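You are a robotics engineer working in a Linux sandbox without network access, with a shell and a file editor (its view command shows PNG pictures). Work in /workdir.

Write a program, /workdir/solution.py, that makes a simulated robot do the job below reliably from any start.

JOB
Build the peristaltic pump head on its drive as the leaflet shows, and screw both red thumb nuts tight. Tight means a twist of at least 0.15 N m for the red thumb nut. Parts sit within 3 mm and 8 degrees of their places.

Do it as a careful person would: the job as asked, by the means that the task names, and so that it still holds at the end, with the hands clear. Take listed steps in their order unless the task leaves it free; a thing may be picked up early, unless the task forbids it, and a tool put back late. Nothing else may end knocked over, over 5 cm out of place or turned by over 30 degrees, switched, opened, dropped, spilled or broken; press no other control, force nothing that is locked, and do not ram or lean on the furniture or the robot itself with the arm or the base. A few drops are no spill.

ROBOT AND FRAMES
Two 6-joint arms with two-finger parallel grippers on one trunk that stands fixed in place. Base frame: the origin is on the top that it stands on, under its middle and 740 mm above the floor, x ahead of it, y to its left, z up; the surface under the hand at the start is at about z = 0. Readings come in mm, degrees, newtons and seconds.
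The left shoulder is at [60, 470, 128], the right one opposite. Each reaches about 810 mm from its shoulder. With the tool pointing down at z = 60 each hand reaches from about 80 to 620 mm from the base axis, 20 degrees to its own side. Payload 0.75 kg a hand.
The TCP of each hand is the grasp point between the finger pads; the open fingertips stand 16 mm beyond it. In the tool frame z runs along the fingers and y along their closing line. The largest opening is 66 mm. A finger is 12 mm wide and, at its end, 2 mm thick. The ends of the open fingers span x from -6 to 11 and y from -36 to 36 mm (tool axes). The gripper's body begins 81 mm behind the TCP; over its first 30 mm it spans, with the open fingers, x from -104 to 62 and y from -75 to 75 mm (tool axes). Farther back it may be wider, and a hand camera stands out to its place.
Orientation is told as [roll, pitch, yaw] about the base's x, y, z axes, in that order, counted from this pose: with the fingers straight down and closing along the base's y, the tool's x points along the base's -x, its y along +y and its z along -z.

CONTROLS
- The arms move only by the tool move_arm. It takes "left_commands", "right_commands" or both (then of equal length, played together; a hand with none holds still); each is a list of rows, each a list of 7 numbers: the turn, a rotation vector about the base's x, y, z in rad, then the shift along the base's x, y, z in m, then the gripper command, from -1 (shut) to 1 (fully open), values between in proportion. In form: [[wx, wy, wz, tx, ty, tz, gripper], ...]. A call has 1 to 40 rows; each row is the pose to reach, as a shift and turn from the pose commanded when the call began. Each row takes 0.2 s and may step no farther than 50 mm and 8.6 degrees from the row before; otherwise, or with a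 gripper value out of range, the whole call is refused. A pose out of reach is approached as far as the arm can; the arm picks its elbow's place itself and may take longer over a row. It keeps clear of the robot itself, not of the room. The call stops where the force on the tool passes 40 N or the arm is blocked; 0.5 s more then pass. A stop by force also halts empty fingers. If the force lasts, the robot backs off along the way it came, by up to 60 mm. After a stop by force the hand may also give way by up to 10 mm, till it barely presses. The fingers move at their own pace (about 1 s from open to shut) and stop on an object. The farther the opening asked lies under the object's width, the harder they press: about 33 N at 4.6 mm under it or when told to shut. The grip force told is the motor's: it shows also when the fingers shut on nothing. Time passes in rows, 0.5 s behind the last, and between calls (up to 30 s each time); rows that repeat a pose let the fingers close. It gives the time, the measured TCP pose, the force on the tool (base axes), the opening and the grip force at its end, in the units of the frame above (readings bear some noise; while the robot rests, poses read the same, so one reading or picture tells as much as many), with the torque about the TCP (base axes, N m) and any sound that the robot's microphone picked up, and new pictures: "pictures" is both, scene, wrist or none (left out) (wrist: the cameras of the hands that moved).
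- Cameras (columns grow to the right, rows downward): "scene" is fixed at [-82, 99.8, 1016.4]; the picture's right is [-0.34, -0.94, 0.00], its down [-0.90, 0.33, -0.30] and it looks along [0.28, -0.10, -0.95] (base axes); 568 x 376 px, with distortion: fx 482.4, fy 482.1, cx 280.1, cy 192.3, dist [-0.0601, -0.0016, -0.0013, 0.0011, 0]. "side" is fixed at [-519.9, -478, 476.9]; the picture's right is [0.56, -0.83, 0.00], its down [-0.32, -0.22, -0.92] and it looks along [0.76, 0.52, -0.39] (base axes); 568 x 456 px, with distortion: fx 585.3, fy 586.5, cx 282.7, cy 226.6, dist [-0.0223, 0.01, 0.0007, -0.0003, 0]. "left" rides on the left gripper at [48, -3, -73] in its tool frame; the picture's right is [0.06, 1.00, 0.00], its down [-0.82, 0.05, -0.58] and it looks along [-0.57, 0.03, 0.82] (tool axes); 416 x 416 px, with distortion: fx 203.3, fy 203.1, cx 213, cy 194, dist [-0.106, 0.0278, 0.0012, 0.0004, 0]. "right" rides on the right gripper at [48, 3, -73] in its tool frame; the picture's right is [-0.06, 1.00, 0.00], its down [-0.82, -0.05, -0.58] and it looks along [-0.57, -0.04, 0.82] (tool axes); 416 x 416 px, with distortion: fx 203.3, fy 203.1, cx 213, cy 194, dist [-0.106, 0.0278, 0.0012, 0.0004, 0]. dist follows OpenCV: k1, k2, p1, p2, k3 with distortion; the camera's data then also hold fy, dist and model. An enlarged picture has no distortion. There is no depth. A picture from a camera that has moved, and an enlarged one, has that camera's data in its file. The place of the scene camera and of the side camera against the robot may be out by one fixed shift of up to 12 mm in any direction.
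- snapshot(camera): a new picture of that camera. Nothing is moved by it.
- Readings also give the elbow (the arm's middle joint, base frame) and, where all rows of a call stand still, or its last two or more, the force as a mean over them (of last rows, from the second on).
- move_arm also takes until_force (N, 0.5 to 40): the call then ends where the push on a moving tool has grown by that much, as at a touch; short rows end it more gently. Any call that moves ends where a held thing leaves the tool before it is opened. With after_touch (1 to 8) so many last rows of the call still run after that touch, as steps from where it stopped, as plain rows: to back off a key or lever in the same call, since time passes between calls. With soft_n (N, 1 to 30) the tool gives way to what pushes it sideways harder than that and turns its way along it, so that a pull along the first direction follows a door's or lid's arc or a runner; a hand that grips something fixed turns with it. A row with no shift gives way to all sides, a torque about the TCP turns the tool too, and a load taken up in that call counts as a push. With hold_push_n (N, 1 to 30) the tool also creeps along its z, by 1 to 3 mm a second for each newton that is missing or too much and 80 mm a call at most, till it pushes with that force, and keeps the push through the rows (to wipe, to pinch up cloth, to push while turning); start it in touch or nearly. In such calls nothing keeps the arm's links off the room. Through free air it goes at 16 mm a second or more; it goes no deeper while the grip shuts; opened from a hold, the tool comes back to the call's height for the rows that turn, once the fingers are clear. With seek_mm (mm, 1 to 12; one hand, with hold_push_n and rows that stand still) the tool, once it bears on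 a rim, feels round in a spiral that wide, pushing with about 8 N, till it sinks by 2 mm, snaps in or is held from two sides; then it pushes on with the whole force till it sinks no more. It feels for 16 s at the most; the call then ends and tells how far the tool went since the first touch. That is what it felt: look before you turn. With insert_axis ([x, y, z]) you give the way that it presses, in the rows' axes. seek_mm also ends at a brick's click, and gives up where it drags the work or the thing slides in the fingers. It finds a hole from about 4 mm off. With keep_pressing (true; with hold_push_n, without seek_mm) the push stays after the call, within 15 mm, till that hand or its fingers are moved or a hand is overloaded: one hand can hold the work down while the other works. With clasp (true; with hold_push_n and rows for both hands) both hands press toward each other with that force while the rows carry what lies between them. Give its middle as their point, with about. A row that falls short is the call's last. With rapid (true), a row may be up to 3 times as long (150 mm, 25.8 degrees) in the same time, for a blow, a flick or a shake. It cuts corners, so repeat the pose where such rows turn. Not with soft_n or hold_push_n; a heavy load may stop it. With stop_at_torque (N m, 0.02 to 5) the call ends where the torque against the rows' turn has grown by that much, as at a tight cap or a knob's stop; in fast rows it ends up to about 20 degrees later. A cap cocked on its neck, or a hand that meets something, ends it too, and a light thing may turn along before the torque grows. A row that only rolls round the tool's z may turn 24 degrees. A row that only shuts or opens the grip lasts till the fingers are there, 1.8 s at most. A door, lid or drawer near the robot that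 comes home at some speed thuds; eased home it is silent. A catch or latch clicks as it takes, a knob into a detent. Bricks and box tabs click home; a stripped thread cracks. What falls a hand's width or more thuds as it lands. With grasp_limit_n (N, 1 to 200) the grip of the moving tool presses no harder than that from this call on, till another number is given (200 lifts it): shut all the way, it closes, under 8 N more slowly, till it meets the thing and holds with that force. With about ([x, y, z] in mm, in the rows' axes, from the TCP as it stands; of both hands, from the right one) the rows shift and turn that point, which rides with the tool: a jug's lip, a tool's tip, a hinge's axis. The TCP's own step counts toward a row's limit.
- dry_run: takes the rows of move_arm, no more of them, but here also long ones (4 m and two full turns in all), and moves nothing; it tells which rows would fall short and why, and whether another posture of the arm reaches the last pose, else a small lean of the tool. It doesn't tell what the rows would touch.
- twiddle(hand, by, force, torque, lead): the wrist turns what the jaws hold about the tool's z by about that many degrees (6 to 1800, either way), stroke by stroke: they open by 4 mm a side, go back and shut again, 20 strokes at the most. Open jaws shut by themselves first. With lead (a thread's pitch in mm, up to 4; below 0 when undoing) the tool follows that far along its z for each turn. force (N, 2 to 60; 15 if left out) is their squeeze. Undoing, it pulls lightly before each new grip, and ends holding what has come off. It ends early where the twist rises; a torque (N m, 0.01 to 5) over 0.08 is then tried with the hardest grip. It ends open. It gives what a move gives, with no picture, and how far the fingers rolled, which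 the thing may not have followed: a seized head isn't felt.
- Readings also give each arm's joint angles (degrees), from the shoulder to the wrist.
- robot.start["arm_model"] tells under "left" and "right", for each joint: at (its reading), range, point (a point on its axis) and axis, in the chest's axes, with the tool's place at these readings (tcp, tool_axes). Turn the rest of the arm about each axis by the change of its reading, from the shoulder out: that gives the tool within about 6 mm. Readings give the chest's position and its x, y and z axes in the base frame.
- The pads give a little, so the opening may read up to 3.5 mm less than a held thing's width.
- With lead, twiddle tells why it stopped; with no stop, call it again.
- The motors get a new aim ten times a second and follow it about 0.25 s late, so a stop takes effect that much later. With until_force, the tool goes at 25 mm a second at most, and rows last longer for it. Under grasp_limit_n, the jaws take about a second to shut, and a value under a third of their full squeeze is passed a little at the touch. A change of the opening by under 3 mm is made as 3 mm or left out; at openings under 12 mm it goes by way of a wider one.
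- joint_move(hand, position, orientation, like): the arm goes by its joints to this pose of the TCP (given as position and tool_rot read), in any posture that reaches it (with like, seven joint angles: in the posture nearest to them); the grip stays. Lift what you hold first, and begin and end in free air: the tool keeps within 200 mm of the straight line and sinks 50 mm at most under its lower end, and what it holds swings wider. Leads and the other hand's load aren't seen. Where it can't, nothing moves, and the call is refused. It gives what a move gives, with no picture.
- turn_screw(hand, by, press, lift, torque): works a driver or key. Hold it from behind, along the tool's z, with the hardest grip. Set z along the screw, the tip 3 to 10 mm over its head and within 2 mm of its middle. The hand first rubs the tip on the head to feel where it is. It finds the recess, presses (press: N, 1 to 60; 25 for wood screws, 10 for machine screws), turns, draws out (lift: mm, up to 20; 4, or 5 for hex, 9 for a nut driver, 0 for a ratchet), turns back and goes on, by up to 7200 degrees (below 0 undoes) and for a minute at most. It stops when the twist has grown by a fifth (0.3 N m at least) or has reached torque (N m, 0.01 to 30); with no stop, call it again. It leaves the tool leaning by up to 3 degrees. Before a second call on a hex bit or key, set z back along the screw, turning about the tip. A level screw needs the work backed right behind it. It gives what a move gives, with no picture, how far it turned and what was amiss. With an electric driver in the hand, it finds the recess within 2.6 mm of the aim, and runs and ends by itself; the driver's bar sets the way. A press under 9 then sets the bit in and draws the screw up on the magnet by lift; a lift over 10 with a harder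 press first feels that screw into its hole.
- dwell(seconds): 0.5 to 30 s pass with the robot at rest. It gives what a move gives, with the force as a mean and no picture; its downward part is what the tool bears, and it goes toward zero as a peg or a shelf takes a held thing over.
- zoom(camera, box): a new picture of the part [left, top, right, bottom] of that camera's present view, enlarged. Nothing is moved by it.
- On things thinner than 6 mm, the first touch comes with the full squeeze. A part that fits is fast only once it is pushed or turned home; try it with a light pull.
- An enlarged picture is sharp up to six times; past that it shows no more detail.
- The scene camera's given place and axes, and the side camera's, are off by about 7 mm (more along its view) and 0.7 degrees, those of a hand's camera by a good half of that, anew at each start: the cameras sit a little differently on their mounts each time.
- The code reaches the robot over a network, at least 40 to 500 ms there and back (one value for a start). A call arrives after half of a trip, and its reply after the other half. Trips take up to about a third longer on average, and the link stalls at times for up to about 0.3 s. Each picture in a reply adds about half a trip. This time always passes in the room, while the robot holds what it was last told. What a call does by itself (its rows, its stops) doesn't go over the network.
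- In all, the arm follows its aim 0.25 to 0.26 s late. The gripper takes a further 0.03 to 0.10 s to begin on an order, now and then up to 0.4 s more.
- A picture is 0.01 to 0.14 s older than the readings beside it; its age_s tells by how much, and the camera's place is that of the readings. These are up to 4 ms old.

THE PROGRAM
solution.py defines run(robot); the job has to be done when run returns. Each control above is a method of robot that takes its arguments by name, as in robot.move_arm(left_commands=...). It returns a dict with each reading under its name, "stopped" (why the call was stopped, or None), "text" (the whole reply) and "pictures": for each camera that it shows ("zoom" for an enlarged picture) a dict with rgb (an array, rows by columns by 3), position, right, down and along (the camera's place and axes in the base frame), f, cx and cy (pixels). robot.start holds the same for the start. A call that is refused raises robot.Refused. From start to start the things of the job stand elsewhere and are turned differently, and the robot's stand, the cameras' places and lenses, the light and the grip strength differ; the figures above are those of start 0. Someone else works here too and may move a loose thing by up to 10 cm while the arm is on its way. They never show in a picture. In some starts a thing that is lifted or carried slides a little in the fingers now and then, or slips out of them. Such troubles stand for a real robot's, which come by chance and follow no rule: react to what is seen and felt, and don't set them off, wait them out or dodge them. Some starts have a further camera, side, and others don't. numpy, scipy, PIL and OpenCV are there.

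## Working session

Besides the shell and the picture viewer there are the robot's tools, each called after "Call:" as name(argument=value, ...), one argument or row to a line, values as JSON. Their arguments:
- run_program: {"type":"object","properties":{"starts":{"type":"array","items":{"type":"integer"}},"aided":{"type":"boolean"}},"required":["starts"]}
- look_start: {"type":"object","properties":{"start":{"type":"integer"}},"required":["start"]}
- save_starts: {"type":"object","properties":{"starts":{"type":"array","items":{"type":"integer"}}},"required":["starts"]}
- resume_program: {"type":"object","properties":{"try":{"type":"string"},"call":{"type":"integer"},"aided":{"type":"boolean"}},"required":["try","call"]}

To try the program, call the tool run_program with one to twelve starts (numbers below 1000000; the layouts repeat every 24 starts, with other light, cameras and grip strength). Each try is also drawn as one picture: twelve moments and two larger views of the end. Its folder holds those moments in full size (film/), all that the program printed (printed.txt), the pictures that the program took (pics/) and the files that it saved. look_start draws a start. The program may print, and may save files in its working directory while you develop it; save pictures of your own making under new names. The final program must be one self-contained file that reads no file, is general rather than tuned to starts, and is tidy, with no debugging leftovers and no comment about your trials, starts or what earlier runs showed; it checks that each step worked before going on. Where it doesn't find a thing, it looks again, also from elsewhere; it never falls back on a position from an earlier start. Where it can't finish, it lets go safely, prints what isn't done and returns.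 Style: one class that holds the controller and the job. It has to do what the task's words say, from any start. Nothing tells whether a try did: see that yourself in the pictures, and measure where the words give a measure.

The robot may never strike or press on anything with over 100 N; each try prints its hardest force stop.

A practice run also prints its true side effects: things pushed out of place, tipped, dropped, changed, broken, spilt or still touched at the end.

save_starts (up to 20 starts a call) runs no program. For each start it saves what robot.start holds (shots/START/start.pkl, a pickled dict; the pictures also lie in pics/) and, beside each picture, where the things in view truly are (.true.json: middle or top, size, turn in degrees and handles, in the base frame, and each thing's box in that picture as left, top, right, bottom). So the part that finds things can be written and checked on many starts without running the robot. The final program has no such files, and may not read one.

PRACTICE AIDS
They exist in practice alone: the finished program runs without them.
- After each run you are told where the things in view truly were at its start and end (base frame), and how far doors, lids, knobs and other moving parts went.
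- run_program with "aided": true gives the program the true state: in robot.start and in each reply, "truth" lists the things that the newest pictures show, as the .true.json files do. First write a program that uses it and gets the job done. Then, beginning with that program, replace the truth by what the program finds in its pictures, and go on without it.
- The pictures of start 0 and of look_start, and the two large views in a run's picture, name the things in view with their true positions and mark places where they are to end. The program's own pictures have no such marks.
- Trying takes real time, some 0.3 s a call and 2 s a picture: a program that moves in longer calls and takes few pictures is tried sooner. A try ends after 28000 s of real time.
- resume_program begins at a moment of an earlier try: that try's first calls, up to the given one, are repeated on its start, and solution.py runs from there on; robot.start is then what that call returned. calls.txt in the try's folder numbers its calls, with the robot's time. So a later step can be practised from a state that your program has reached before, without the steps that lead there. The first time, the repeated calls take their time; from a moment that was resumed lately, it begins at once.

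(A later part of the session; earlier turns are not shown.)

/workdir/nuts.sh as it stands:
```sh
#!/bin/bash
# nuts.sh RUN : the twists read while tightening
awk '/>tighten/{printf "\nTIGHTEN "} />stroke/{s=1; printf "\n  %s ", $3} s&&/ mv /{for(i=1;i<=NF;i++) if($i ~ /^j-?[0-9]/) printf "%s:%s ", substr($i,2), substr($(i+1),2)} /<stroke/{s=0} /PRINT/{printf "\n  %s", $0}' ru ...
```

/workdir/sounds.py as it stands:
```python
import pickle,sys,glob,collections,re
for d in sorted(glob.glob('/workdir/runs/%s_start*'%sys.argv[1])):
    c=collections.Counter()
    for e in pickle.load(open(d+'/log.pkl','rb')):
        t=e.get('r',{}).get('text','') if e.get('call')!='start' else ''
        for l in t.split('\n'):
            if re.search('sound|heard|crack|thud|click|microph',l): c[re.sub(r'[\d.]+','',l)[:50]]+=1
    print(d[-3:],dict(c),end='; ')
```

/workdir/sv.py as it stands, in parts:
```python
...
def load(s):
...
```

Call:
run_program(
  starts=[312,313,314,315,316,317,318,319,320,321,322,323],
)

```text
start 312: the program ran to its end; ended at 663 s after 463 calls; force stops 0; side effects: none; picture: runs/044_start312/film.png
truly, at the start (base frame, mm): pump drive middle [170.0, 34.0, 58.0], turned 133.0 degrees; rotor middle [100.0, -216.0, 16.0], turned -48.0 degrees; rotor plate middle [183.0, -220.0, 22.0], turned -82.0 degrees; roller middle [9.0, -228.0, 10.0], turned 84.0 degrees; roller middle [322.0, -139.0, 10.0], turned -126.0 degrees; roller middle [207.0, -308.0, 10.0], turned 178.0 degrees; roller middle [26.0, -78.0, 10.0], turned 92.0 degrees; tube cassette middle [273.0, 300.0, 13.0], turned -115.0 degrees; red thumb nut middle [10.0, 186.0, 7.0], turned 55.0 degrees; red thumb nut middle [252.0, 199.0, 7.0], turned -87.0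 degrees; pump head leaflet middle [491.0, 84.0, 133.0], turned -96.0 degrees; rotor rest middle [177.0, -176.0, 9.0], turned -82.0 degrees
truly, at the end (base frame, mm): pump drive middle [167.0, 35.0, 58.0], turned 131.0 degrees; rotor middle [177.0, 45.0, 85.0], turned -49.0 degrees; rotor plate middle [177.0, 45.0, 99.0], turned -49.0 degrees; roller middle [193.0, 58.0, 85.0], turned 22.0 degrees; roller middle [161.0, 31.0, 85.0], turned 54.0 degrees; roller middle [163.0, 60.0, 85.0], turned -96.0 degrees; roller middle [191.0, 29.0, 85.0], turned 101.0 degrees; tube cassette middle [167.0, 35.0, 79.0], turned 131.0 degrees; red thumb nut middle [177.0, 45.0, 110.0], turned 127.0 degrees; red thumb nut middle [129.0, 3.0, 99.0], turned -147.0 degrees; rotor rest middle [177.0, -176.0, 9.0], turned -82.0 degrees
done 9

start 313: the program ran to its end; ended at 641 s after 449 calls; force stops 0; side effects: none; picture: runs/044_start313/film.png
truly, at the start (base frame, mm): pump drive middle [247.0, -5.0, 58.0], turned 26.0 degrees; rotor middle [215.0, -365.0, 16.0], turned -124.0 degrees; rotor plate middle [202.0, -268.0, 22.0], turned -90.0 degrees; roller middle [90.0, -323.0, 10.0], turned 140.0 degrees; roller middle [283.0, -145.0, 10.0], turned -154.0 degrees; roller middle [116.0, -174.0, 10.0], turned -144.0 degrees; roller middle [94.0, 42.0, 10.0], turned 89.0 degrees; tube cassette middle [259.0, 295.0, 13.0], turned 41.0 degrees; red thumb nut middle [181.0, 175.0, 7.0], turned 104.0 degrees; red thumb nut middle [28.0, 210.0, 7.0], turned -43.0 degrees; rotor rest middle [201.0, -224.0, 9.0], turned -90.0 degrees; pump head leaflet middle [505.0, 72.0, 133.0], turned -90.0 degrees
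truly, at the end (base frame, mm): pump drive middle [246.0, -5.0, 58.0], turned 26.0 degrees; rotor middle [252.0, -17.0, 85.0], turned 23.0 degrees; rotor plate middle [252.0, -17.0, 99.0], turned -157.0 degrees; roller middle [272.0, -9.0, 85.0], turned 89.0 degrees; roller middle [260.0, -37.0, 85.0], turned 157.0 degrees; tube cassette middle [246.0, -6.0, 79.0], turned 26.0 degrees; red thumb nut middle [225.0, 40.0, 99.0], turned 103.0 degrees; red thumb nut middle [252.0, -18.0, 110.0], turned -78.0 degrees; rotor rest middle [201.0, -224.0, 9.0], turned -90.0 degrees
done 9

start 314: the program ran to its end; ended at 706 s after 416 calls; force stops 0; side effects: none; picture: runs/044_start314/film.png
truly, at the start (base frame, mm): pump drive middle [149.0, -66.0, 58.0], turned 94.0 degrees; rotor middle [2.0, 128.0, 16.0], turned 111.0 degrees; rotor plate middle [236.0, 229.0, 22.0], turned 93.0 degrees; roller middle [280.0, -106.0, 10.0], turned -178.0 degrees; roller middle [127.0, 70.0, 10.0], turned 13.0 degrees; roller middle [86.0, 260.0, 10.0], turned 160.0 degrees; roller middle [198.0, 353.0, 10.0], turned -91.0 degrees; tube cassette middle [30.0, -284.0, 13.0], turned 116.0 degrees; red thumb nut middle [318.0, -155.0, 7.0], turned -72.0 degrees; red thumb nut middle [210.0, -340.0, 7.0], turned 115.0 degrees; rotor rest middle [238.0, 186.0, 9.0], turned 93.0 degrees
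truly, at the end (base frame, mm): pump drive middle [150.0, -68.0, 58.0], turned 93.0 degrees; rotor middle [164.0, -67.0, 85.0], turned 3.0 degrees; rotor plate middle [164.0, -67.0, 99.0], turned -88.0 degrees; roller middle [163.0, -46.0, 85.0], turned -100.0 degrees; roller middle [165.0, -87.0, 85.0], turned -74.0 degrees; roller middle [144.0, -68.0, 85.0], turned 72.0 degrees; roller middle [185.0, -66.0, 85.0], turned -28.0 degrees; tube cassette middle [150.0, -68.0, 79.0], turned 93.0 degrees; red thumb nut middle [100.0, -70.0, 99.0], turned 109.0 degrees; red thumb nut middle [164.0, -67.0, 110.0], turned -151.0 degrees; rotor rest middle [238.0, 186.0, 9.0], turned 93.0 degrees
done 9

start 315: the program ran to its end; ended at 741 s after 526 calls; force stops 0; side effects: none; picture: runs/044_start315/film.png
truly, at the start (base frame, mm): pump drive middle [190.0, -8.0, 58.0], turned -91.0 degrees; rotor middle [-39.0, -278.0, 16.0], turned -98.0 degrees; rotor plate middle [204.0, -237.0, 22.0], turned -105.0 degrees; roller middle [-82.0, -62.0, 10.0], turned 116.0 degrees; roller middle [119.0, -237.0, 10.0], turned -113.0 degrees; roller middle [16.0, -77.0, 10.0], turned 163.0 degrees; roller middle [98.0, -279.0, 10.0], turned -123.0 degrees; tube cassette middle [147.0, 216.0, 13.0], turned 133.0 degrees; red thumb nut middle [78.0, -2.0, 7.0], turned -156.0 degrees; red thumb nut middle [-54.0, 141.0, 7.0], turned 25.0 degrees; rotor rest middle [215.0, -195.0, 9.0], turned -105.0 degrees
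truly, at the end (base frame, mm): pump drive middle [190.0, -7.0, 58.0], turned -90.0 degrees; rotor middle [176.0, -7.0, 85.0], turned 91.0 degrees; rotor plate middle [176.0, -7.0, 99.0], turned 1.0 degrees; roller middle [156.0, -7.0, 85.0], turned 147.0 degrees; roller middle [176.0, 14.0, 85.0], turned -144.0 degrees; roller middle [177.0, -28.0, 85.0], turned -151.0 degrees; tube cassette middle [190.0, -7.0, 79.0], turned -90.0 degrees; red thumb nut middle [176.0, -7.0, 110.0], turned -66.0 degrees; red thumb nut middle [240.0, -7.0, 99.0], turned -149.0 degrees; rotor rest middle [215.0, -195.0, 9.0], turned -105.0 degrees; pump head leaflet middle [451.0, -56.0, 133.0], turned -86.0 degrees
done 9

start 316: the program ran to its end; ended at 824 s after 478 calls; force stops 0; side effects: none; picture: runs/044_start316/film.png
truly, at the start (base frame, mm): pump drive middle [276.0, 93.0, 58.0], turned 1.0 degrees; rotor middle [122.0, -23.0, 24.0], turned -95.0 degrees; rotor plate middle [285.0, -185.0, 22.0], turned -69.0 degrees; roller middle [65.0, -89.0, 10.0], turned 81.0 degrees; roller middle [74.0, -284.0, 10.0], turned 18.0 degrees; roller middle [48.0, -230.0, 10.0], turned -175.0 degrees; roller middle [216.0, -317.0, 10.0], turned 16.0 degrees; tube cassette middle [53.0, 228.0, 13.0], turned 22.0 degrees; red thumb nut middle [158.0, 194.0, 7.0], turned 145.0 degrees; red thumb nut middle [153.0, -18.0, 7.0], turned -81.0 degrees; rotor rest middle [269.0, -144.0, 9.0], turned -69.0 degrees; pump head leaflet middle [476.0, -40.0, 133.0], turned -89.0 degrees
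truly, at the end (base frame, mm): pump drive middle [276.0, 93.0, 58.0], turned 1.0 degrees; rotor middle [276.0, 79.0, 85.0], turned -89.0 degrees; rotor plate middle [276.0, 79.0, 99.0], turned -89.0 degrees; roller middle [277.0, 59.0, 85.0], turned -173.0 degrees; roller middle [297.0, 80.0, 85.0], turned -132.0 degrees; roller middle [256.0, 79.0, 85.0], turned -86.0 degrees; roller middle [276.0, 100.0, 85.0], turned 60.0 degrees; tube cassette middle [276.0, 92.0, 79.0], turned 1.0 degrees; red thumb nut middle [275.0, 143.0, 99.0], turned 106.0 degrees; red thumb nut middle [276.0, 79.0, 110.0], turned -66.0 degrees; rotor rest middle [269.0, -144.0, 9.0], turned -69.0 degrees
done 9

start 317: the program ran to its end; ended at 970 s after 470 calls; force stops 0; side effects: none; picture: runs/044_start317/film.png
truly, at the start (base frame, mm): pump drive middle [196.0, 77.0, 58.0], turned 177.0 degrees; rotor middle [1.0, -192.0, 16.0], turned 23.0 degrees; rotor plate middle [287.0, -247.0, 22.0], turned -85.0 degrees; roller middle [-20.0, 192.0, 10.0], turned 155.0 degrees; roller middle [71.0, 173.0, 10.0], turned -21.0 degrees; roller middle [188.0, -277.0, 10.0], turned -111.0 degrees; roller middle [268.0, -54.0, 10.0], turned -142.0 degrees; tube cassette middle [134.0, 273.0, 13.0], turned 16.0 degrees; red thumb nut middle [-2.0, 337.0, 7.0], turned -153.0 degrees; red thumb nut middle [6.0, 142.0, 7.0], turned 68.0 degrees; rotor rest middle [283.0, -204.0, 9.0], turned -85.0 degrees; pump head leaflet middle [497.0, 19.0, 133.0], turned -92.0 degrees
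truly, at the end (base frame, mm): pump drive middle [196.0, 77.0, 58.0], turned 177.0 degrees; rotor middle [197.0, 91.0, 85.0], turned 0.0 degrees; rotor plate middle [196.0, 91.0, 99.0], turned 90.0 degrees; roller middle [197.0, 70.0, 85.0], turned 109.0 degrees; roller middle [218.0, 91.0, 85.0], turned 40.0 degrees; roller middle [197.0, 112.0, 85.0], turned -37.0 degrees; roller middle [176.0, 91.0, 85.0], turned 38.0 degrees; tube cassette middle [196.0, 77.0, 79.0], turned 177.0 degrees; red thumb nut middle [197.0, 91.0, 110.0], turned -6.0 degrees; red thumb nut middle [193.0, 27.0, 99.0], turned -34.0 degrees; rotor rest middle [283.0, -204.0, 9.0], turned -85.0 degrees
done 9

start 318: the program ran to its end; ended at 704 s after 450 calls; force stops 0; side effects: none; picture: runs/044_start318/film.png
truly, at the start (base frame, mm): pump drive middle [267.0, 118.0, 58.0], turned -4.0 degrees; rotor middle [15.0, -217.0, 16.0], turned -6.0 degrees; rotor plate middle [163.0, -254.0, 22.0], turned -93.0 degrees; roller middle [119.0, -15.0, 10.0], turned -84.0 degrees; roller middle [112.0, 145.0, 10.0], turned 178.0 degrees; roller middle [239.0, -95.0, 10.0], turned -169.0 degrees; roller middle [284.0, -31.0, 10.0], turned 40.0 degrees; tube cassette middle [133.0, 308.0, 13.0], turned 73.0 degrees; red thumb nut middle [20.0, 308.0, 7.0], turned -103.0 degrees; red thumb nut middle [53.0, 166.0, 7.0], turned -110.0 degrees; pump head leaflet middle [464.0, 8.0, 133.0], turned -90.0 degrees; rotor rest middle [165.0, -210.0, 9.0], turned -93.0 degrees
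truly, at the end (base frame, mm): pump drive middle [267.0, 118.0, 58.0], turned -4.0 degrees; rotor middle [266.0, 104.0, 85.0], turned -94.0 degrees; rotor plate middle [266.0, 104.0, 99.0], turned 86.0 degrees; roller middle [246.0, 106.0, 85.0], turned -44.0 degrees; roller middle [264.0, 83.0, 85.0], turned 113.0 degrees; roller middle [287.0, 102.0, 85.0], turned 39.0 degrees; roller middle [268.0, 125.0, 85.0], turned -100.0 degrees; tube cassette middle [267.0, 117.0, 79.0], turned -4.0 degrees; red thumb nut middle [266.0, 104.0, 110.0], turned 88.0 degrees; red thumb nut middle [271.0, 168.0, 99.0], turned -172.0 degrees; rotor rest middle [165.0, -210.0, 9.0], turned -93.0 degrees
done 9

start 319: the program ran to its end; ended at 636 s after 448 calls; force stops 0; side effects: none; picture: runs/044_start319/film.png
truly, at the start (base frame, mm): pump drive middle [194.0, 60.0, 58.0], turned -90.0 degrees; rotor middle [36.0, -147.0, 16.0], turned -16.0 degrees; rotor plate middle [200.0, -210.0, 22.0], turned -88.0 degrees; roller middle [131.0, -48.0, 10.0], turned 167.0 degrees; roller middle [117.0, -291.0, 10.0], turned 79.0 degrees; roller middle [285.0, -80.0, 10.0], turned -177.0 degrees; roller middle [253.0, -290.0, 10.0], turned -171.0 degrees; tube cassette middle [164.0, 275.0, 13.0], turned -136.0 degrees; red thumb nut middle [53.0, 310.0, 7.0], turned 111.0 degrees; red thumb nut middle [126.0, -85.0, 7.0], turned 79.0 degrees; pump head leaflet middle [442.0, -37.0, 133.0], turned -89.0 degrees; rotor rest middle [198.0, -166.0, 9.0], turned -88.0 degrees
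truly, at the end (base frame, mm): pump drive middle [196.0, 62.0, 58.0], turned -89.0 degrees; rotor middle [181.0, 62.0, 85.0], turned -89.0 degrees; rotor plate middle [181.0, 62.0, 99.0], turned -89.0 degrees; roller middle [181.0, 83.0, 85.0], turned 169.0 degrees; roller middle [202.0, 63.0, 85.0], turned 169.0 degrees; roller middle [182.0, 41.0, 85.0], turned 126.0 degrees; roller middle [161.0, 62.0, 85.0], turned -36.0 degrees; tube cassette middle [195.0, 62.0, 79.0], turned -89.0 degrees; red thumb nut middle [182.0, 62.0, 110.0], turned 24.0 degrees; red thumb nut middle [246.0, 63.0, 99.0], turned 94.0 degrees; rotor rest middle [198.0, -166.0, 9.0], turned -88.0 degrees
done 9

start 320: the program ran to its end; ended at 644 s after 426 calls; force stops 0; side effects: none; picture: runs/044_start320/film.png
truly, at the start (base frame, mm): pump drive middle [225.0, 49.0, 58.0], turned -9.0 degrees; rotor middle [129.0, -98.0, 25.0], turned 28.0 degrees; rotor plate middle [183.0, -194.0, 22.0], turned -84.0 degrees; roller middle [37.0, -108.0, 10.0], turned 14.0 degrees; roller middle [326.0, -281.0, 10.0], turned 90.0 degrees; roller middle [97.0, -318.0, 10.0], turned 171.0 degrees; roller middle [277.0, -243.0, 10.0], turned -168.0 degrees; tube cassette middle [105.0, 238.0, 13.0], turned -174.0 degrees; red thumb nut middle [20.0, 141.0, 7.0], turned 86.0 degrees; red thumb nut middle [191.0, 229.0, 7.0], turned -144.0 degrees; rotor rest middle [178.0, -151.0, 9.0], turned -84.0 degrees; pump head leaflet middle [425.0, 42.0, 133.0], turned -90.0 degrees
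truly, at the end (base frame, mm): pump drive middle [225.0, 49.0, 58.0], turned -9.0 degrees; rotor middle [223.0, 35.0, 85.0], turned -98.0 degrees; rotor plate middle [222.0, 35.0, 99.0], turned -8.0 degrees; roller middle [220.0, 14.0, 85.0], turned 20.0 degrees; roller middle [243.0, 32.0, 85.0], turned -131.0 degrees; roller middle [225.0, 56.0, 85.0], turned 175.0 degrees; roller middle [202.0, 38.0, 85.0], turned -25.0 degrees; tube cassette middle [224.0, 49.0, 79.0], turned -8.0 degrees; red thumb nut middle [222.0, 35.0, 110.0], turned 2.0 degrees; red thumb nut middle [232.0, 98.0, 99.0], turned 164.0 degrees; rotor rest middle [178.0, -151.0, 9.0], turned -84.0 degrees; pump head leaflet middle [425.0, 42.0, 133.0], turned -90.0 degrees
done 9

start 321: the program ran to its end; ended at 963 s after 544 calls; force stops 0; side effects: none; picture: runs/044_start321/film.png
truly, at the start (base frame, mm): pump drive middle [214.0, 60.0, 58.0], turned 124.0 degrees; rotor middle [190.0, -161.0, 16.0], turned -4.0 degrees; rotor plate middle [274.0, -227.0, 22.0], turned -84.0 degrees; roller middle [92.0, -249.0, 10.0], turned 167.0 degrees; roller middle [238.0, -331.0, 10.0], turned -111.0 degrees; roller middle [85.0, -178.0, 10.0], turned -103.0 degrees; roller middle [131.0, -122.0, 10.0], turned -155.0 degrees; tube cassette middle [120.0, 270.0, 13.0], turned -82.0 degrees; red thumb nut middle [231.0, 291.0, 7.0], turned -58.0 degrees; red thumb nut middle [-9.0, 160.0, 7.0], turned 116.0 degrees; pump head leaflet middle [453.0, 100.0, 133.0], turned -85.0 degrees; rotor rest middle [269.0, -183.0, 9.0], turned -84.0 degrees
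truly, at the end (base frame, mm): pump drive middle [214.0, 60.0, 58.0], turned 124.0 degrees; rotor middle [225.0, 68.0, 85.0], turned 123.0 degrees; rotor plate middle [226.0, 69.0, 99.0], turned -57.0 degrees; roller middle [243.0, 80.0, 85.0], turned 94.0 degrees; roller middle [214.0, 86.0, 85.0], turned -141.0 degrees; roller middle [237.0, 51.0, 85.0], turned 108.0 degrees; roller middle [208.0, 57.0, 85.0], turned -107.0 degrees; tube cassette middle [215.0, 60.0, 79.0], turned 124.0 degrees; red thumb nut middle [173.0, 32.0, 99.0], turned -79.0 degrees; red thumb nut middle [225.0, 68.0, 110.0], turned 120.0 degrees; rotor rest middle [269.0, -183.0, 9.0], turned -84.0 degrees; pump head leaflet middle [453.0, 100.0, 133.0], turned -85.0 degrees
done 9

start 322: the program ran to its end; ended at 621 s after 460 calls; force stops 0; side effects: none; picture: runs/044_start322/film.png
truly, at the start (base frame, mm): pump drive middle [223.0, 10.0, 58.0], turned -103.0 degrees; rotor middle [251.0, -346.0, 25.0], turned 170.0 degrees; rotor plate middle [173.0, -223.0, 22.0], turned -90.0 degrees; roller middle [286.0, -349.0, 10.0], turned -43.0 degrees; roller middle [35.0, -267.0, 10.0], turned -26.0 degrees; roller middle [115.0, -325.0, 10.0], turned 44.0 degrees; roller middle [4.0, -105.0, 10.0], turned 86.0 degrees; tube cassette middle [100.0, 218.0, 13.0], turned 87.0 degrees; red thumb nut middle [250.0, 193.0, 7.0], turned 175.0 degrees; red thumb nut middle [6.0, 125.0, 7.0], turned -179.0 degrees; rotor rest middle [173.0, -179.0, 9.0], turned -90.0 degrees; pump head leaflet middle [462.0, 25.0, 133.0], turned -100.0 degrees
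truly, at the end (base frame, mm): pump drive middle [224.0, 10.0, 58.0], turned -102.0 degrees; rotor middle [210.0, 14.0, 85.0], turned 168.0 degrees; rotor plate middle [210.0, 14.0, 99.0], turned -12.0 degrees; roller middle [214.0, 34.0, 85.0], turned 32.0 degrees; roller middle [190.0, 18.0, 85.0], turned -8.0 degrees; roller middle [231.0, 10.0, 85.0], turned -44.0 degrees; roller middle [206.0, -7.0, 85.0], turned -76.0 degrees; tube cassette middle [223.0, 11.0, 79.0], turned -103.0 degrees; red thumb nut middle [210.0, 13.0, 110.0], turned 119.0 degrees; red thumb nut middle [273.0, 0.0, 99.0], turned 140.0 degrees; rotor rest middle [173.0, -179.0, 9.0], turned -90.0 degrees
done 9

start 323: the program ran to its end; ended at 653 s after 450 calls; force stops 0; side effects: none; picture: runs/044_start323/film.png
truly, at the start (base frame, mm): pump drive middle [190.0, 75.0, 58.0], turned 0.0 degrees; rotor middle [-17.0, -157.0, 16.0], turned 179.0 degrees; rotor plate middle [253.0, -218.0, 22.0], turned -103.0 degrees; roller middle [108.0, -148.0, 10.0], turned -52.0 degrees; roller middle [130.0, -55.0, 10.0], turned 82.0 degrees; roller middle [298.0, -324.0, 10.0], turned 179.0 degrees; roller middle [2.0, -253.0, 10.0], turned 94.0 degrees; tube cassette middle [99.0, 281.0, 13.0], turned -172.0 degrees; red thumb nut middle [188.0, 189.0, 7.0], turned 32.0 degrees; red thumb nut middle [297.0, 315.0, 7.0], turned -158.0 degrees; pump head leaflet middle [463.0, 137.0, 133.0], turned -89.0 degrees; rotor rest middle [263.0, -175.0, 9.0], turned -103.0 degrees
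truly, at the end (base frame, mm): pump drive middle [190.0, 75.0, 58.0], turned 1.0 degrees; rotor middle [190.0, 61.0, 85.0], turned 0.0 degrees; rotor plate middle [190.0, 62.0, 99.0], turned -90.0 degrees; roller middle [190.0, 40.0, 85.0], turned -19.0 degrees; roller middle [169.0, 61.0, 85.0], turned 142.0 degrees; roller middle [211.0, 61.0, 85.0], turned 150.0 degrees; roller middle [191.0, 82.0, 85.0], turned 79.0 degrees; tube cassette middle [190.0, 74.0, 79.0], turned 0.0 degrees; red thumb nut middle [190.0, 125.0, 99.0], turned 6.0 degrees; red thumb nut middle [190.0, 61.0, 110.0], turned -172.0 degrees; rotor rest middle [263.0, -175.0, 9.0], turned -103.0 degrees; pump head leaflet middle [463.0, 137.0, 133.0], turned -89.0 degrees
done 9
```

```bash
cd /workdir; python3 sounds.py 044; for s in $(seq 312 323); do echo "== $s grip $(python3 - <<E
import pickle
L=pickle.load(open('runs/044_start$s/log.pkl','rb'))
print(max(max(e['r'].get('left_grip_force',0),e['r'].get('right_grip_force',0)) for e in L if 'r' in e))
E
) $(grep -c PRINT runs/044_start$s/trace.txt) $(tail -2 runs/044_start$s/trace.txt | tr -d '\n')"; ./nuts.sh 044_start$s 400 | grep -E ":\.(1[3-9]|[23])|PRINT" | awk '{s=""; for(i=2;i<=NF;i++){split($i,a,":"); if (a[2]+0>0.1) s=s" "a[2]}; printf "%s |", s}'; echo; done
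```

```text
312 {}; 313 {}; 314 {}; 315 {}; 316 {}; 317 {}; 318 {}; 319 {}; 320 {}; 321 {}; 322 {}; 323 {}; == 312 grip 34.0 0 463     mv 11 went [ 17.3 311.9 153.9] off [-1.3 -0.1 -1.3  0.2 -0.  -0.9] F [-0.8 -1.8 -3.8] w 65.8 j13 M-0.01 463 cpu 61
 .19 .24 .28 .32 | .20 .25 .23 .37 .38 |
== 313 grip 33.8 0 449     mv 21 went [-48.3 378.2 156.4] off [ 0.6  0.5 -0.4 -0.1 -0.2 -0.2] F [ 3.3 -2.3  3.6] w 65.9 j5 M-0.03 449 cpu 109
 .21 .23 .29 .38 | .14 .18 .26 .24 .26 |
== 314 grip 33.9 0 416     mv 12 went [  31.5 -292.8  154.6] off [-0.9 -0.3 -0.4  0.4 -0.  -0.3] F [-0.8  0.7 -3.4] w 65.7 j-13 M-0.01 416 cpu 68
 .32 .27 | .18 .24 .26 .37 .35 |
== 315 grip 26.8 0 526     mv 20 went [-38.1 368.5 168.1] off [ 0.2 -1.1  0.4  0.2  0.2 -0.2] F [ 0.9 -1.3 -4. ] w 65.8 j4 M0.00 526 cpu 78
 .13 .19 .14 .20 .23 .26 .16 | .21 .25 .20 .17 | .20 .30 .24 .19 | .26 .20 .18 .13 | .29 .23 .21 .13 |
== 316 grip 29.7 0 478     mv 11 went [-72.2 276.1 156.2] off [ 1.1 -1.   1.5  0.1  0.2 -0.6] F [ 2.4 -3.5  3.6] w 65.6 j8 M0.03 478 cpu 275
 .12 .21 .22 .23 .29 .24 .23 | .28 .24 .23 .15 | .16 .21 .20 .27 .29 |
== 317 grip 28.8 0 470     mv 13 went [  3.3 267.4 153.4] off [-1.1  0.7 -0.9  0.2  0.  -0.5] F [ 1.4 -1.6 -3.9] w 65.6 j4 M0.00 470 cpu 198
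 .12 .27 .28 | .20 .25 .24 .27 .35 |
== 318 grip 33.7 0 450     mv 9 went [-73.1 256.9 153.4] off [ 0.  -0.9 -1.  -0.1 -0.3 -0.8] F [ 0.6 -1.3 -2.7] w 65.9 j7 M-0.05 450 cpu 92
 .11 .21 .23 .25 .35 .33 | .21 .11 .23 .26 .32 |
== 319 grip 33.9 0 448     mv 15 went [ 18.5 297.7 152.9] off [-0.5  0.5  0.   0.1 -0.2 -0.8] F [ 0.5 -1.2 -3.8] w 65.9 j7 M-0.02 448 cpu 67
 .17 .24 .27 .19 .17 | .32 .38 | .23 .28 .18 | .20 .23 .37 .35 |
== 320 grip 33.7 0 426     mv 13 went [-21.9 324.8 159.9] off [ 1.   1.4  3.9 -0.  -0.1 -0.6] F [ 1.  -1.1 -2.9] w 65.8 j7 M0.04 426 cpu 127
 .21 .22 .23 .32 .34 | .19 .25 .33 .29 |
== 321 grip 23.7 0 544     mv 17 went [-30.1 294.2 155.7] off [-0.   1.6 -0.   0.1  0.1 -0.2] F [ 1.3 -2.4 -1. ] w 65.9 j7 M-0.01 544 cpu 247
 .14 .19 .23 .28 .20 .19 | .20 .14 .12 | .16 .14 .18 .27 .25 .19 .14 | .13 .18 .22 .28 .25 .19 | .12 .22 .31 .25 .19 |
== 322 grip 29.9 0 460     mv 16 went [-16.  344.5 156. ] off [-0.9  0.9  1.  -0.   0.  -0.5] F [ 3.  -3.2  1.6] w 66.0 j7 M0.00 460 cpu 54
 .12 .16 .21 .29 .26 | .11 .28 .35 |
== 323 grip 25.8 0 450     mv 17 went [  6.5 296.2 157.7] off [-1.   0.3  2.   0.1 -0.  -0.3] F [ 1.5 -2.4 -2.9] w 65.8 j8 M0.02 450 cpu 66
 .14 .21 .18 .16 .14 | .33 .32 | .21 .24 .32 .23 .22 | .27 .20 .17 |
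```

Call:
run_program(
  starts=[324,325,326,327,328,329,330,331,332,333,334,335],
)

```text
start 324: the program ran to its end; ended at 664 s after 475 calls; force stops 0; side effects: none; picture: runs/045_start324/film.png
truly, at the start (base frame, mm): pump drive middle [192.0, -48.0, 58.0], turned -10.0 degrees; rotor middle [107.0, -285.0, 16.0], turned -17.0 degrees; rotor plate middle [253.0, -352.0, 22.0], turned -79.0 degrees; roller middle [23.0, -116.0, 10.0], turned 14.0 degrees; roller middle [119.0, 117.0, 10.0], turned 21.0 degrees; roller middle [42.0, -183.0, 10.0], turned -95.0 degrees; roller middle [177.0, -162.0, 10.0], turned 78.0 degrees; tube cassette middle [265.0, 205.0, 13.0], turned -124.0 degrees; red thumb nut middle [153.0, 345.0, 7.0], turned 77.0 degrees; red thumb nut middle [115.0, 236.0, 7.0], turned 45.0 degrees; pump head leaflet middle [497.0, -65.0, 133.0], turned -93.0 degrees; rotor rest middle [245.0, -309.0, 9.0], turned -79.0 degrees
truly, at the end (base frame, mm): pump drive middle [192.0, -48.0, 58.0], turned -10.0 degrees; rotor middle [189.0, -61.0, 85.0], turned -10.0 degrees; rotor plate middle [189.0, -61.0, 99.0], turned -11.0 degrees; roller middle [169.0, -57.0, 85.0], turned 125.0 degrees; roller middle [193.0, -41.0, 85.0], turned -68.0 degrees; roller middle [210.0, -65.0, 85.0], turned 104.0 degrees; roller middle [186.0, -82.0, 85.0], turned 37.0 degrees; tube cassette middle [192.0, -49.0, 79.0], turned -10.0 degrees; red thumb nut middle [189.0, -62.0, 110.0], turned 80.0 degrees; red thumb nut middle [201.0, 1.0, 99.0], turned 22.0 degrees; rotor rest middle [245.0, -309.0, 9.0], turned -79.0 degrees
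done 9

start 325: the program ran to its end; ended at 769 s after 472 calls; force stops 0; side effects: none; picture: runs/045_start325/film.png
truly, at the start (base frame, mm): pump drive middle [266.0, 106.0, 58.0], turned 16.0 degrees; rotor middle [162.0, -317.0, 16.0], turned 9.0 degrees; rotor plate middle [90.0, -171.0, 22.0], turned -91.0 degrees; roller middle [82.0, -314.0, 10.0], turned 135.0 degrees; roller middle [100.0, 135.0, 10.0], turned 6.0 degrees; roller middle [190.0, -115.0, 10.0], turned -3.0 degrees; roller middle [206.0, -26.0, 10.0], turned -53.0 degrees; tube cassette middle [217.0, 313.0, 13.0], turned 75.0 degrees; red thumb nut middle [116.0, 198.0, 7.0], turned -48.0 degrees; red thumb nut middle [90.0, 96.0, 7.0], turned 166.0 degrees; pump head leaflet middle [500.0, 74.0, 133.0], turned -86.0 degrees; rotor rest middle [90.0, -127.0, 9.0], turned -91.0 degrees
truly, at the end (base frame, mm): pump drive middle [266.0, 107.0, 58.0], turned 16.0 degrees; rotor middle [269.0, 93.0, 85.0], turned 104.0 degrees; rotor plate middle [269.0, 93.0, 99.0], turned -76.0 degrees; roller middle [289.0, 98.0, 85.0], turned 76.0 degrees; roller middle [264.0, 114.0, 85.0], turned -9.0 degrees; roller middle [249.0, 88.0, 85.0], turned 116.0 degrees; roller middle [274.0, 73.0, 85.0], turned -23.0 degrees; tube cassette middle [266.0, 106.0, 79.0], turned 16.0 degrees; red thumb nut middle [269.0, 93.0, 110.0], turned 26.0 degrees; red thumb nut middle [252.0, 155.0, 99.0], turned 25.0 degrees; rotor rest middle [90.0, -127.0, 9.0], turned -91.0 degrees
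done 9

start 326: the program ran to its end; ended at 716 s after 487 calls; force stops 0; side effects: none; picture: runs/045_start326/film.png
truly, at the start (base frame, mm): pump drive middle [194.0, 60.0, 58.0], turned -90.0 degrees; rotor middle [260.0, -138.0, 23.0], turned -25.0 degrees; rotor plate middle [211.0, -242.0, 22.0], turned -91.0 degrees; roller middle [228.0, -65.0, 10.0], turned -163.0 degrees; roller middle [69.0, -196.0, 10.0], turned 47.0 degrees; roller middle [138.0, -262.0, 10.0], turned 115.0 degrees; roller middle [48.0, -284.0, 10.0], turned 35.0 degrees; tube cassette middle [130.0, 260.0, 13.0], turned 79.0 degrees; red thumb nut middle [33.0, 98.0, 7.0], turned 70.0 degrees; red thumb nut middle [134.0, -80.0, 7.0], turned -84.0 degrees; rotor rest middle [212.0, -198.0, 9.0], turned -91.0 degrees
truly, at the end (base frame, mm): pump drive middle [199.0, 56.0, 58.0], turned -93.0 degrees; rotor middle [186.0, 57.0, 85.0], turned 175.0 degrees; rotor plate middle [186.0, 57.0, 99.0], turned -95.0 degrees; roller middle [184.0, 36.0, 85.0], turned -140.0 degrees; roller middle [165.0, 59.0, 85.0], turned 132.0 degrees; roller middle [187.0, 78.0, 85.0], turned 129.0 degrees; roller middle [206.0, 55.0, 85.0], turned -90.0 degrees; tube cassette middle [199.0, 56.0, 79.0], turned -93.0 degrees; red thumb nut middle [185.0, 57.0, 110.0], turned -53.0 degrees; red thumb nut middle [249.0, 53.0, 99.0], turned -65.0 degrees; rotor rest middle [212.0, -199.0, 9.0], turned -91.0 degrees
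the plate has slipped out of the hand
the nut isn't made out on its thread
the nut isn't made out on its thread
done 9

start 327: the program ran to its end; ended at 663 s after 437 calls; force stops 0; side effects: none; picture: runs/045_start327/film.png
truly, at the start (base frame, mm): pump drive middle [243.0, -23.0, 58.0], turned 53.0 degrees; rotor middle [29.0, -204.0, 16.0], turned 98.0 degrees; rotor plate middle [213.0, -301.0, 22.0], turned -99.0 degrees; roller middle [314.0, -160.0, 10.0], turned 118.0 degrees; roller middle [1.0, -291.0, 10.0], turned 53.0 degrees; roller middle [112.0, -295.0, 10.0], turned 33.0 degrees; roller middle [75.0, -12.0, 10.0], turned -85.0 degrees; tube cassette middle [233.0, 277.0, 13.0], turned 48.0 degrees; red thumb nut middle [42.0, 130.0, 7.0], turned -35.0 degrees; red thumb nut middle [293.0, 156.0, 7.0], turned 15.0 degrees; rotor rest middle [220.0, -258.0, 9.0], turned -99.0 degrees
truly, at the end (base frame, mm): pump drive middle [242.0, -21.0, 58.0], turned 52.0 degrees; rotor middle [253.0, -29.0, 85.0], turned 52.0 degrees; rotor plate middle [254.0, -29.0, 99.0], turned -39.0 degrees; roller middle [241.0, -45.0, 85.0], turned 139.0 degrees; roller middle [270.0, -42.0, 85.0], turned -136.0 degrees; roller middle [237.0, -16.0, 85.0], turned 55.0 degrees; roller middle [266.0, -13.0, 85.0], turned -18.0 degrees; tube cassette middle [243.0, -22.0, 79.0], turned 53.0 degrees; red thumb nut middle [253.0, -29.0, 110.0], turned -103.0 degrees; red thumb nut middle [203.0, 10.0, 99.0], turned 101.0 degrees; rotor rest middle [220.0, -258.0, 9.0], turned -99.0 degrees
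done 9

start 328: the program ran to its end; ended at 973 s after 570 calls; force stops 0; side effects: none; picture: runs/045_start328/film.png
truly, at the start (base frame, mm): pump drive middle [235.0, 24.0, 58.0], turned -179.0 degrees; rotor middle [51.0, -260.0, 16.0], turned -49.0 degrees; rotor plate middle [218.0, -225.0, 22.0], turned -109.0 degrees; roller middle [1.0, -138.0, 10.0], turned -121.0 degrees; roller middle [6.0, 162.0, 10.0], turned -62.0 degrees; roller middle [120.0, 22.0, 10.0], turned -19.0 degrees; roller middle [58.0, -95.0, 10.0], turned -17.0 degrees; tube cassette middle [194.0, 219.0, 13.0], turned 151.0 degrees; red thumb nut middle [294.0, 396.0, 7.0], turned -59.0 degrees; red thumb nut middle [29.0, 220.0, 7.0], turned 94.0 degrees; pump head leaflet middle [443.0, -10.0, 133.0], turned -90.0 degrees; rotor rest middle [232.0, -183.0, 9.0], turned -109.0 degrees
truly, at the end (base frame, mm): pump drive middle [235.0, 25.0, 58.0], turned -179.0 degrees; rotor middle [235.0, 39.0, 85.0], turned 180.0 degrees; rotor plate middle [234.0, 39.0, 99.0], turned 180.0 degrees; roller middle [255.0, 39.0, 85.0], turned -151.0 degrees; roller middle [235.0, 60.0, 85.0], turned -120.0 degrees; roller middle [235.0, 18.0, 85.0], turned -93.0 degrees; roller middle [214.0, 39.0, 85.0], turned 148.0 degrees; tube cassette middle [235.0, 26.0, 79.0], turned -179.0 degrees; red thumb nut middle [235.0, 39.0, 110.0], turned 5.0 degrees; red thumb nut middle [236.0, -25.0, 99.0], turned 112.0 degrees; rotor rest middle [232.0, -183.0, 9.0], turned -109.0 degrees
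done 9

start 329: the program ran to its end; ended at 1028 s after 611 calls; force stops 0; side effects: none; picture: runs/045_start329/film.png
truly, at the start (base frame, mm): pump drive middle [234.0, 60.0, 58.0], turned 88.0 degrees; rotor middle [24.0, -229.0, 16.0], turned 144.0 degrees; rotor plate middle [177.0, -230.0, 22.0], turned -83.0 degrees; roller middle [250.0, -73.0, 10.0], turned 94.0 degrees; roller middle [35.0, -306.0, 10.0], turned 54.0 degrees; roller middle [73.0, 87.0, 10.0], turned 149.0 degrees; roller middle [120.0, -39.0, 10.0], turned 123.0 degrees; tube cassette middle [102.0, 230.0, 13.0], turned 95.0 degrees; red thumb nut middle [254.0, 240.0, 7.0], turned -43.0 degrees; red thumb nut middle [212.0, 305.0, 7.0], turned -179.0 degrees; pump head leaflet middle [441.0, 24.0, 133.0], turned -93.0 degrees; rotor rest middle [172.0, -187.0, 9.0], turned -83.0 degrees
truly, at the end (base frame, mm): pump drive middle [233.0, 62.0, 58.0], turned 86.0 degrees; rotor middle [247.0, 62.0, 85.0], turned -5.0 degrees; rotor plate middle [247.0, 62.0, 99.0], turned -95.0 degrees; roller middle [267.0, 60.0, 85.0], turned -92.0 degrees; roller middle [249.0, 83.0, 85.0], turned -103.0 degrees; roller middle [226.0, 63.0, 85.0], turned -37.0 degrees; roller middle [245.0, 41.0, 85.0], turned 12.0 degrees; tube cassette middle [233.0, 63.0, 79.0], turned 86.0 degrees; red thumb nut middle [183.0, 65.0, 99.0], turned -29.0 degrees; red thumb nut middle [246.0, 61.0, 110.0], turned 162.0 degrees; rotor rest middle [172.0, -187.0, 9.0], turned -83.0 degrees
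done 9

start 330: the program ran to its end; ended at 858 s after 482 calls; force stops 0; side effects: none; picture: runs/045_start330/film.png
truly, at the start (base frame, mm): pump drive middle [267.0, 123.0, 58.0], turned -4.0 degrees; rotor middle [289.0, -95.0, 16.0], turned -134.0 degrees; rotor plate middle [191.0, -127.0, 22.0], turned -76.0 degrees; roller middle [156.0, 58.0, 10.0], turned -113.0 degrees; roller middle [95.0, -241.0, 10.0], turned -42.0 degrees; roller middle [64.0, -120.0, 10.0], turned 179.0 degrees; roller middle [82.0, -172.0, 10.0], turned 14.0 degrees; tube cassette middle [60.0, 171.0, 13.0], turned 9.0 degrees; red thumb nut middle [18.0, 277.0, 7.0], turned 3.0 degrees; red thumb nut middle [248.0, 327.0, 7.0], turned -2.0 degrees; pump head leaflet middle [459.0, 65.0, 133.0], turned -89.0 degrees; rotor rest middle [181.0, -84.0, 9.0], turned -76.0 degrees
truly, at the end (base frame, mm): pump drive middle [267.0, 124.0, 58.0], turned -3.0 degrees; rotor middle [267.0, 110.0, 85.0], turned -94.0 degrees; rotor plate middle [267.0, 109.0, 99.0], turned -4.0 degrees; roller middle [268.0, 130.0, 85.0], turned 154.0 degrees; roller middle [287.0, 108.0, 85.0], turned -107.0 degrees; roller middle [246.0, 111.0, 85.0], turned -96.0 degrees; roller middle [265.0, 88.0, 85.0], turned -142.0 degrees; tube cassette middle [267.0, 123.0, 79.0], turned -3.0 degrees; red thumb nut middle [266.0, 110.0, 110.0], turned 149.0 degrees; red thumb nut middle [270.0, 174.0, 99.0], turned -74.0 degrees; rotor rest middle [181.0, -84.0, 9.0], turned -76.0 degrees; pump head leaflet middle [459.0, 65.0, 133.0], turned -89.0 degrees
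done 9

start 331: the program ran to its end; ended at 802 s after 460 calls; force stops 0; side effects: none; picture: runs/045_start331/film.png
truly, at the start (base frame, mm): pump drive middle [147.0, 50.0, 58.0], turned -86.0 degrees; rotor middle [12.0, -282.0, 16.0], turned 24.0 degrees; rotor plate middle [98.0, -215.0, 22.0], turned -94.0 degrees; roller middle [-61.0, -57.0, 10.0], turned 7.0 degrees; roller middle [268.0, 58.0, 10.0], turned 86.0 degrees; roller middle [247.0, -62.0, 10.0], turned 127.0 degrees; roller middle [28.0, 100.0, 10.0], turned 80.0 degrees; tube cassette middle [181.0, 297.0, 13.0], turned -72.0 degrees; red thumb nut middle [207.0, 187.0, 7.0], turned 31.0 degrees; red thumb nut middle [-18.0, 127.0, 7.0], turned 154.0 degrees; pump head leaflet middle [430.0, 112.0, 133.0], turned -80.0 degrees; rotor rest middle [101.0, -172.0, 9.0], turned -94.0 degrees
truly, at the end (base frame, mm): pump drive middle [148.0, 53.0, 58.0], turned -84.0 degrees; rotor middle [135.0, 52.0, 85.0], turned -174.0 degrees; rotor plate middle [135.0, 52.0, 99.0], turned -174.0 degrees; roller middle [155.0, 54.0, 85.0], turned -168.0 degrees; roller middle [137.0, 31.0, 85.0], turned -139.0 degrees; tube cassette middle [148.0, 54.0, 79.0], turned -84.0 degrees; red thumb nut middle [198.0, 59.0, 99.0], turned 84.0 degrees; red thumb nut middle [134.0, 52.0, 110.0], turned 130.0 degrees; rotor rest middle [101.0, -172.0, 9.0], turned -94.0 degrees; pump head leaflet middle [430.0, 112.0, 133.0], turned -80.0 degrees
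done 9

start 332: the program ran to its end; ended at 875 s after 522 calls; force stops 0; side effects: none; picture: runs/045_start332/film.png
truly, at the start (base frame, mm): pump drive middle [268.0, 38.0, 58.0], turned -175.0 degrees; rotor middle [32.0, -186.0, 16.0], turned 127.0 degrees; rotor plate middle [311.0, -203.0, 22.0], turned -80.0 degrees; roller middle [148.0, -313.0, 10.0], turned 83.0 degrees; roller middle [82.0, -286.0, 10.0], turned 167.0 degrees; roller middle [121.0, -27.0, 10.0], turned -12.0 degrees; roller middle [209.0, -278.0, 10.0], turned -146.0 degrees; tube cassette middle [277.0, 236.0, 13.0], turned -90.0 degrees; red thumb nut middle [73.0, -2.0, 7.0], turned 0.0 degrees; red thumb nut middle [168.0, 156.0, 7.0], turned 119.0 degrees; rotor rest middle [304.0, -160.0, 9.0], turned -80.0 degrees
truly, at the end (base frame, mm): pump drive middle [268.0, 38.0, 58.0], turned -175.0 degrees; rotor middle [267.0, 52.0, 85.0], turned -175.0 degrees; rotor plate middle [267.0, 53.0, 99.0], turned -175.0 degrees; roller middle [265.0, 73.0, 85.0], turned -123.0 degrees; roller middle [288.0, 54.0, 85.0], turned -175.0 degrees; roller middle [269.0, 32.0, 85.0], turned -69.0 degrees; roller middle [246.0, 51.0, 85.0], turned -7.0 degrees; tube cassette middle [268.0, 39.0, 79.0], turned -175.0 degrees; red thumb nut middle [267.0, 52.0, 110.0], turned -85.0 degrees; red thumb nut middle [273.0, -11.0, 99.0], turned 95.0 degrees; rotor rest middle [304.0, -160.0, 9.0], turned -80.0 degrees
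done 9

start 333: the program ran to its end; ended at 877 s after 473 calls; force stops 0; side effects: none; picture: runs/045_start333/film.png
truly, at the start (base frame, mm): pump drive middle [231.0, 56.0, 58.0], turned 164.0 degrees; rotor middle [34.0, -171.0, 16.0], turned -24.0 degrees; rotor plate middle [284.0, -227.0, 22.0], turned -102.0 degrees; roller middle [115.0, -16.0, 10.0], turned -95.0 degrees; roller middle [113.0, 74.0, 10.0], turned -177.0 degrees; roller middle [13.0, -233.0, 10.0], turned 87.0 degrees; roller middle [149.0, -89.0, 10.0], turned -42.0 degrees; tube cassette middle [207.0, 295.0, 13.0], turned 61.0 degrees; red thumb nut middle [96.0, 225.0, 7.0], turned 52.0 degrees; red thumb nut middle [-9.0, 242.0, 7.0], turned -78.0 degrees; pump head leaflet middle [487.0, -3.0, 133.0], turned -87.0 degrees; rotor rest middle [293.0, -184.0, 9.0], turned -102.0 degrees
truly, at the end (base frame, mm): pump drive middle [230.0, 57.0, 58.0], turned 163.0 degrees; rotor middle [234.0, 70.0, 85.0], turned -108.0 degrees; rotor plate middle [234.0, 71.0, 99.0], turned -108.0 degrees; roller middle [254.0, 64.0, 85.0], turned 38.0 degrees; roller middle [214.0, 77.0, 85.0], turned 164.0 degrees; roller middle [241.0, 90.0, 85.0], turned 54.0 degrees; roller middle [227.0, 51.0, 85.0], turned 180.0 degrees; tube cassette middle [230.0, 57.0, 79.0], turned 163.0 degrees; red thumb nut middle [215.0, 9.0, 99.0], turned 23.0 degrees; red thumb nut middle [234.0, 70.0, 110.0], turned -6.0 degrees; rotor rest middle [293.0, -184.0, 9.0], turned -102.0 degrees
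done 9

start 334: the program ran to its end; ended at 110 s after 36 calls; force stops 0; side effects: pp rotor is still touched; picture: runs/045_start334/film.png
truly, at the start (base frame, mm): pump drive middle [149.0, 96.0, 58.0], turned -170.0 degrees; rotor middle [58.0, -312.0, 29.0], turned -8.0 degrees; rotor plate middle [260.0, -217.0, 22.0], turned -84.0 degrees; roller middle [122.0, 222.0, 10.0], turned -120.0 degrees; roller middle [164.0, -73.0, 10.0], turned 23.0 degrees; roller middle [65.0, -293.0, 10.0], turned -175.0 degrees; roller middle [300.0, 19.0, 10.0], turned 66.0 degrees; tube cassette middle [240.0, 284.0, 13.0], turned -104.0 degrees; red thumb nut middle [294.0, 115.0, 7.0], turned 3.0 degrees; red thumb nut middle [112.0, -62.0, 7.0], turned 130.0 degrees; pump head leaflet middle [436.0, 51.0, 133.0], turned -87.0 degrees; rotor rest middle [255.0, -173.0, 9.0], turned -84.0 degrees
truly, at the end (base frame, mm): pump drive middle [149.0, 96.0, 58.0], turned -170.0 degrees; rotor middle [58.0, -314.0, 59.0], turned -7.0 degrees; rotor plate middle [260.0, -217.0, 22.0], turned -84.0 degrees; roller middle [122.0, 222.0, 10.0], turned -120.0 degrees; roller middle [164.0, -73.0, 10.0], turned 23.0 degrees; roller middle [65.0, -293.0, 10.0], turned -175.0 degrees; roller middle [300.0, 19.0, 10.0], turned 66.0 degrees; tube cassette middle [240.0, 284.0, 13.0], turned -104.0 degrees; red thumb nut middle [294.0, 115.0, 7.0], turned 3.0 degrees; red thumb nut middle [112.0, -62.0, 7.0], turned 130.0 degrees; rotor rest middle [255.0, -173.0, 9.0], turned -84.0 degrees; pump head leaflet middle [436.0, 51.0, 133.0], turned -87.0 degrees
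no place to set the rotor down
no place to set the rotor down
no place to set the rotor down
no place to set the rotor down
no place to set the rotor down
no place to set the rotor down
done 0

start 335: the program ran to its end; ended at 888 s after 481 calls; force stops 0; side effects: none; picture: runs/045_start335/film.png
truly, at the start (base frame, mm): pump drive middle [216.0, -50.0, 58.0], turned -122.0 degrees; rotor middle [61.0, -330.0, 29.0], turned 57.0 degrees; rotor plate middle [208.0, -302.0, 22.0], turned -89.0 degrees; roller middle [65.0, 69.0, 10.0], turned 175.0 degrees; roller middle [72.0, -170.0, 10.0], turned -99.0 degrees; roller middle [68.0, -310.0, 10.0], turned -172.0 degrees; roller middle [280.0, -437.0, 10.0], turned -10.0 degrees; tube cassette middle [266.0, 155.0, 13.0], turned 80.0 degrees; red thumb nut middle [77.0, 148.0, 7.0], turned -138.0 degrees; red thumb nut middle [107.0, 355.0, 7.0], turned 32.0 degrees; rotor rest middle [207.0, -258.0, 9.0], turned -89.0 degrees; pump head leaflet middle [478.0, -82.0, 133.0], turned -86.0 degrees
truly, at the end (base frame, mm): pump drive middle [216.0, -52.0, 58.0], turned -124.0 degrees; rotor middle [204.0, -44.0, 85.0], turned -35.0 degrees; rotor plate middle [204.0, -44.0, 99.0], turned -125.0 degrees; roller middle [187.0, -32.0, 85.0], turned -51.0 degrees; roller middle [221.0, -56.0, 85.0], turned -44.0 degrees; roller middle [216.0, -27.0, 85.0], turned 126.0 degrees; roller middle [192.0, -62.0, 85.0], turned -61.0 degrees; tube cassette middle [215.0, -52.0, 79.0], turned -124.0 degrees; red thumb nut middle [204.0, -44.0, 110.0], turned 144.0 degrees; red thumb nut middle [257.0, -80.0, 99.0], turned 123.0 degrees; rotor rest middle [207.0, -258.0, 9.0], turned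 -89.0 degrees
done 9
```

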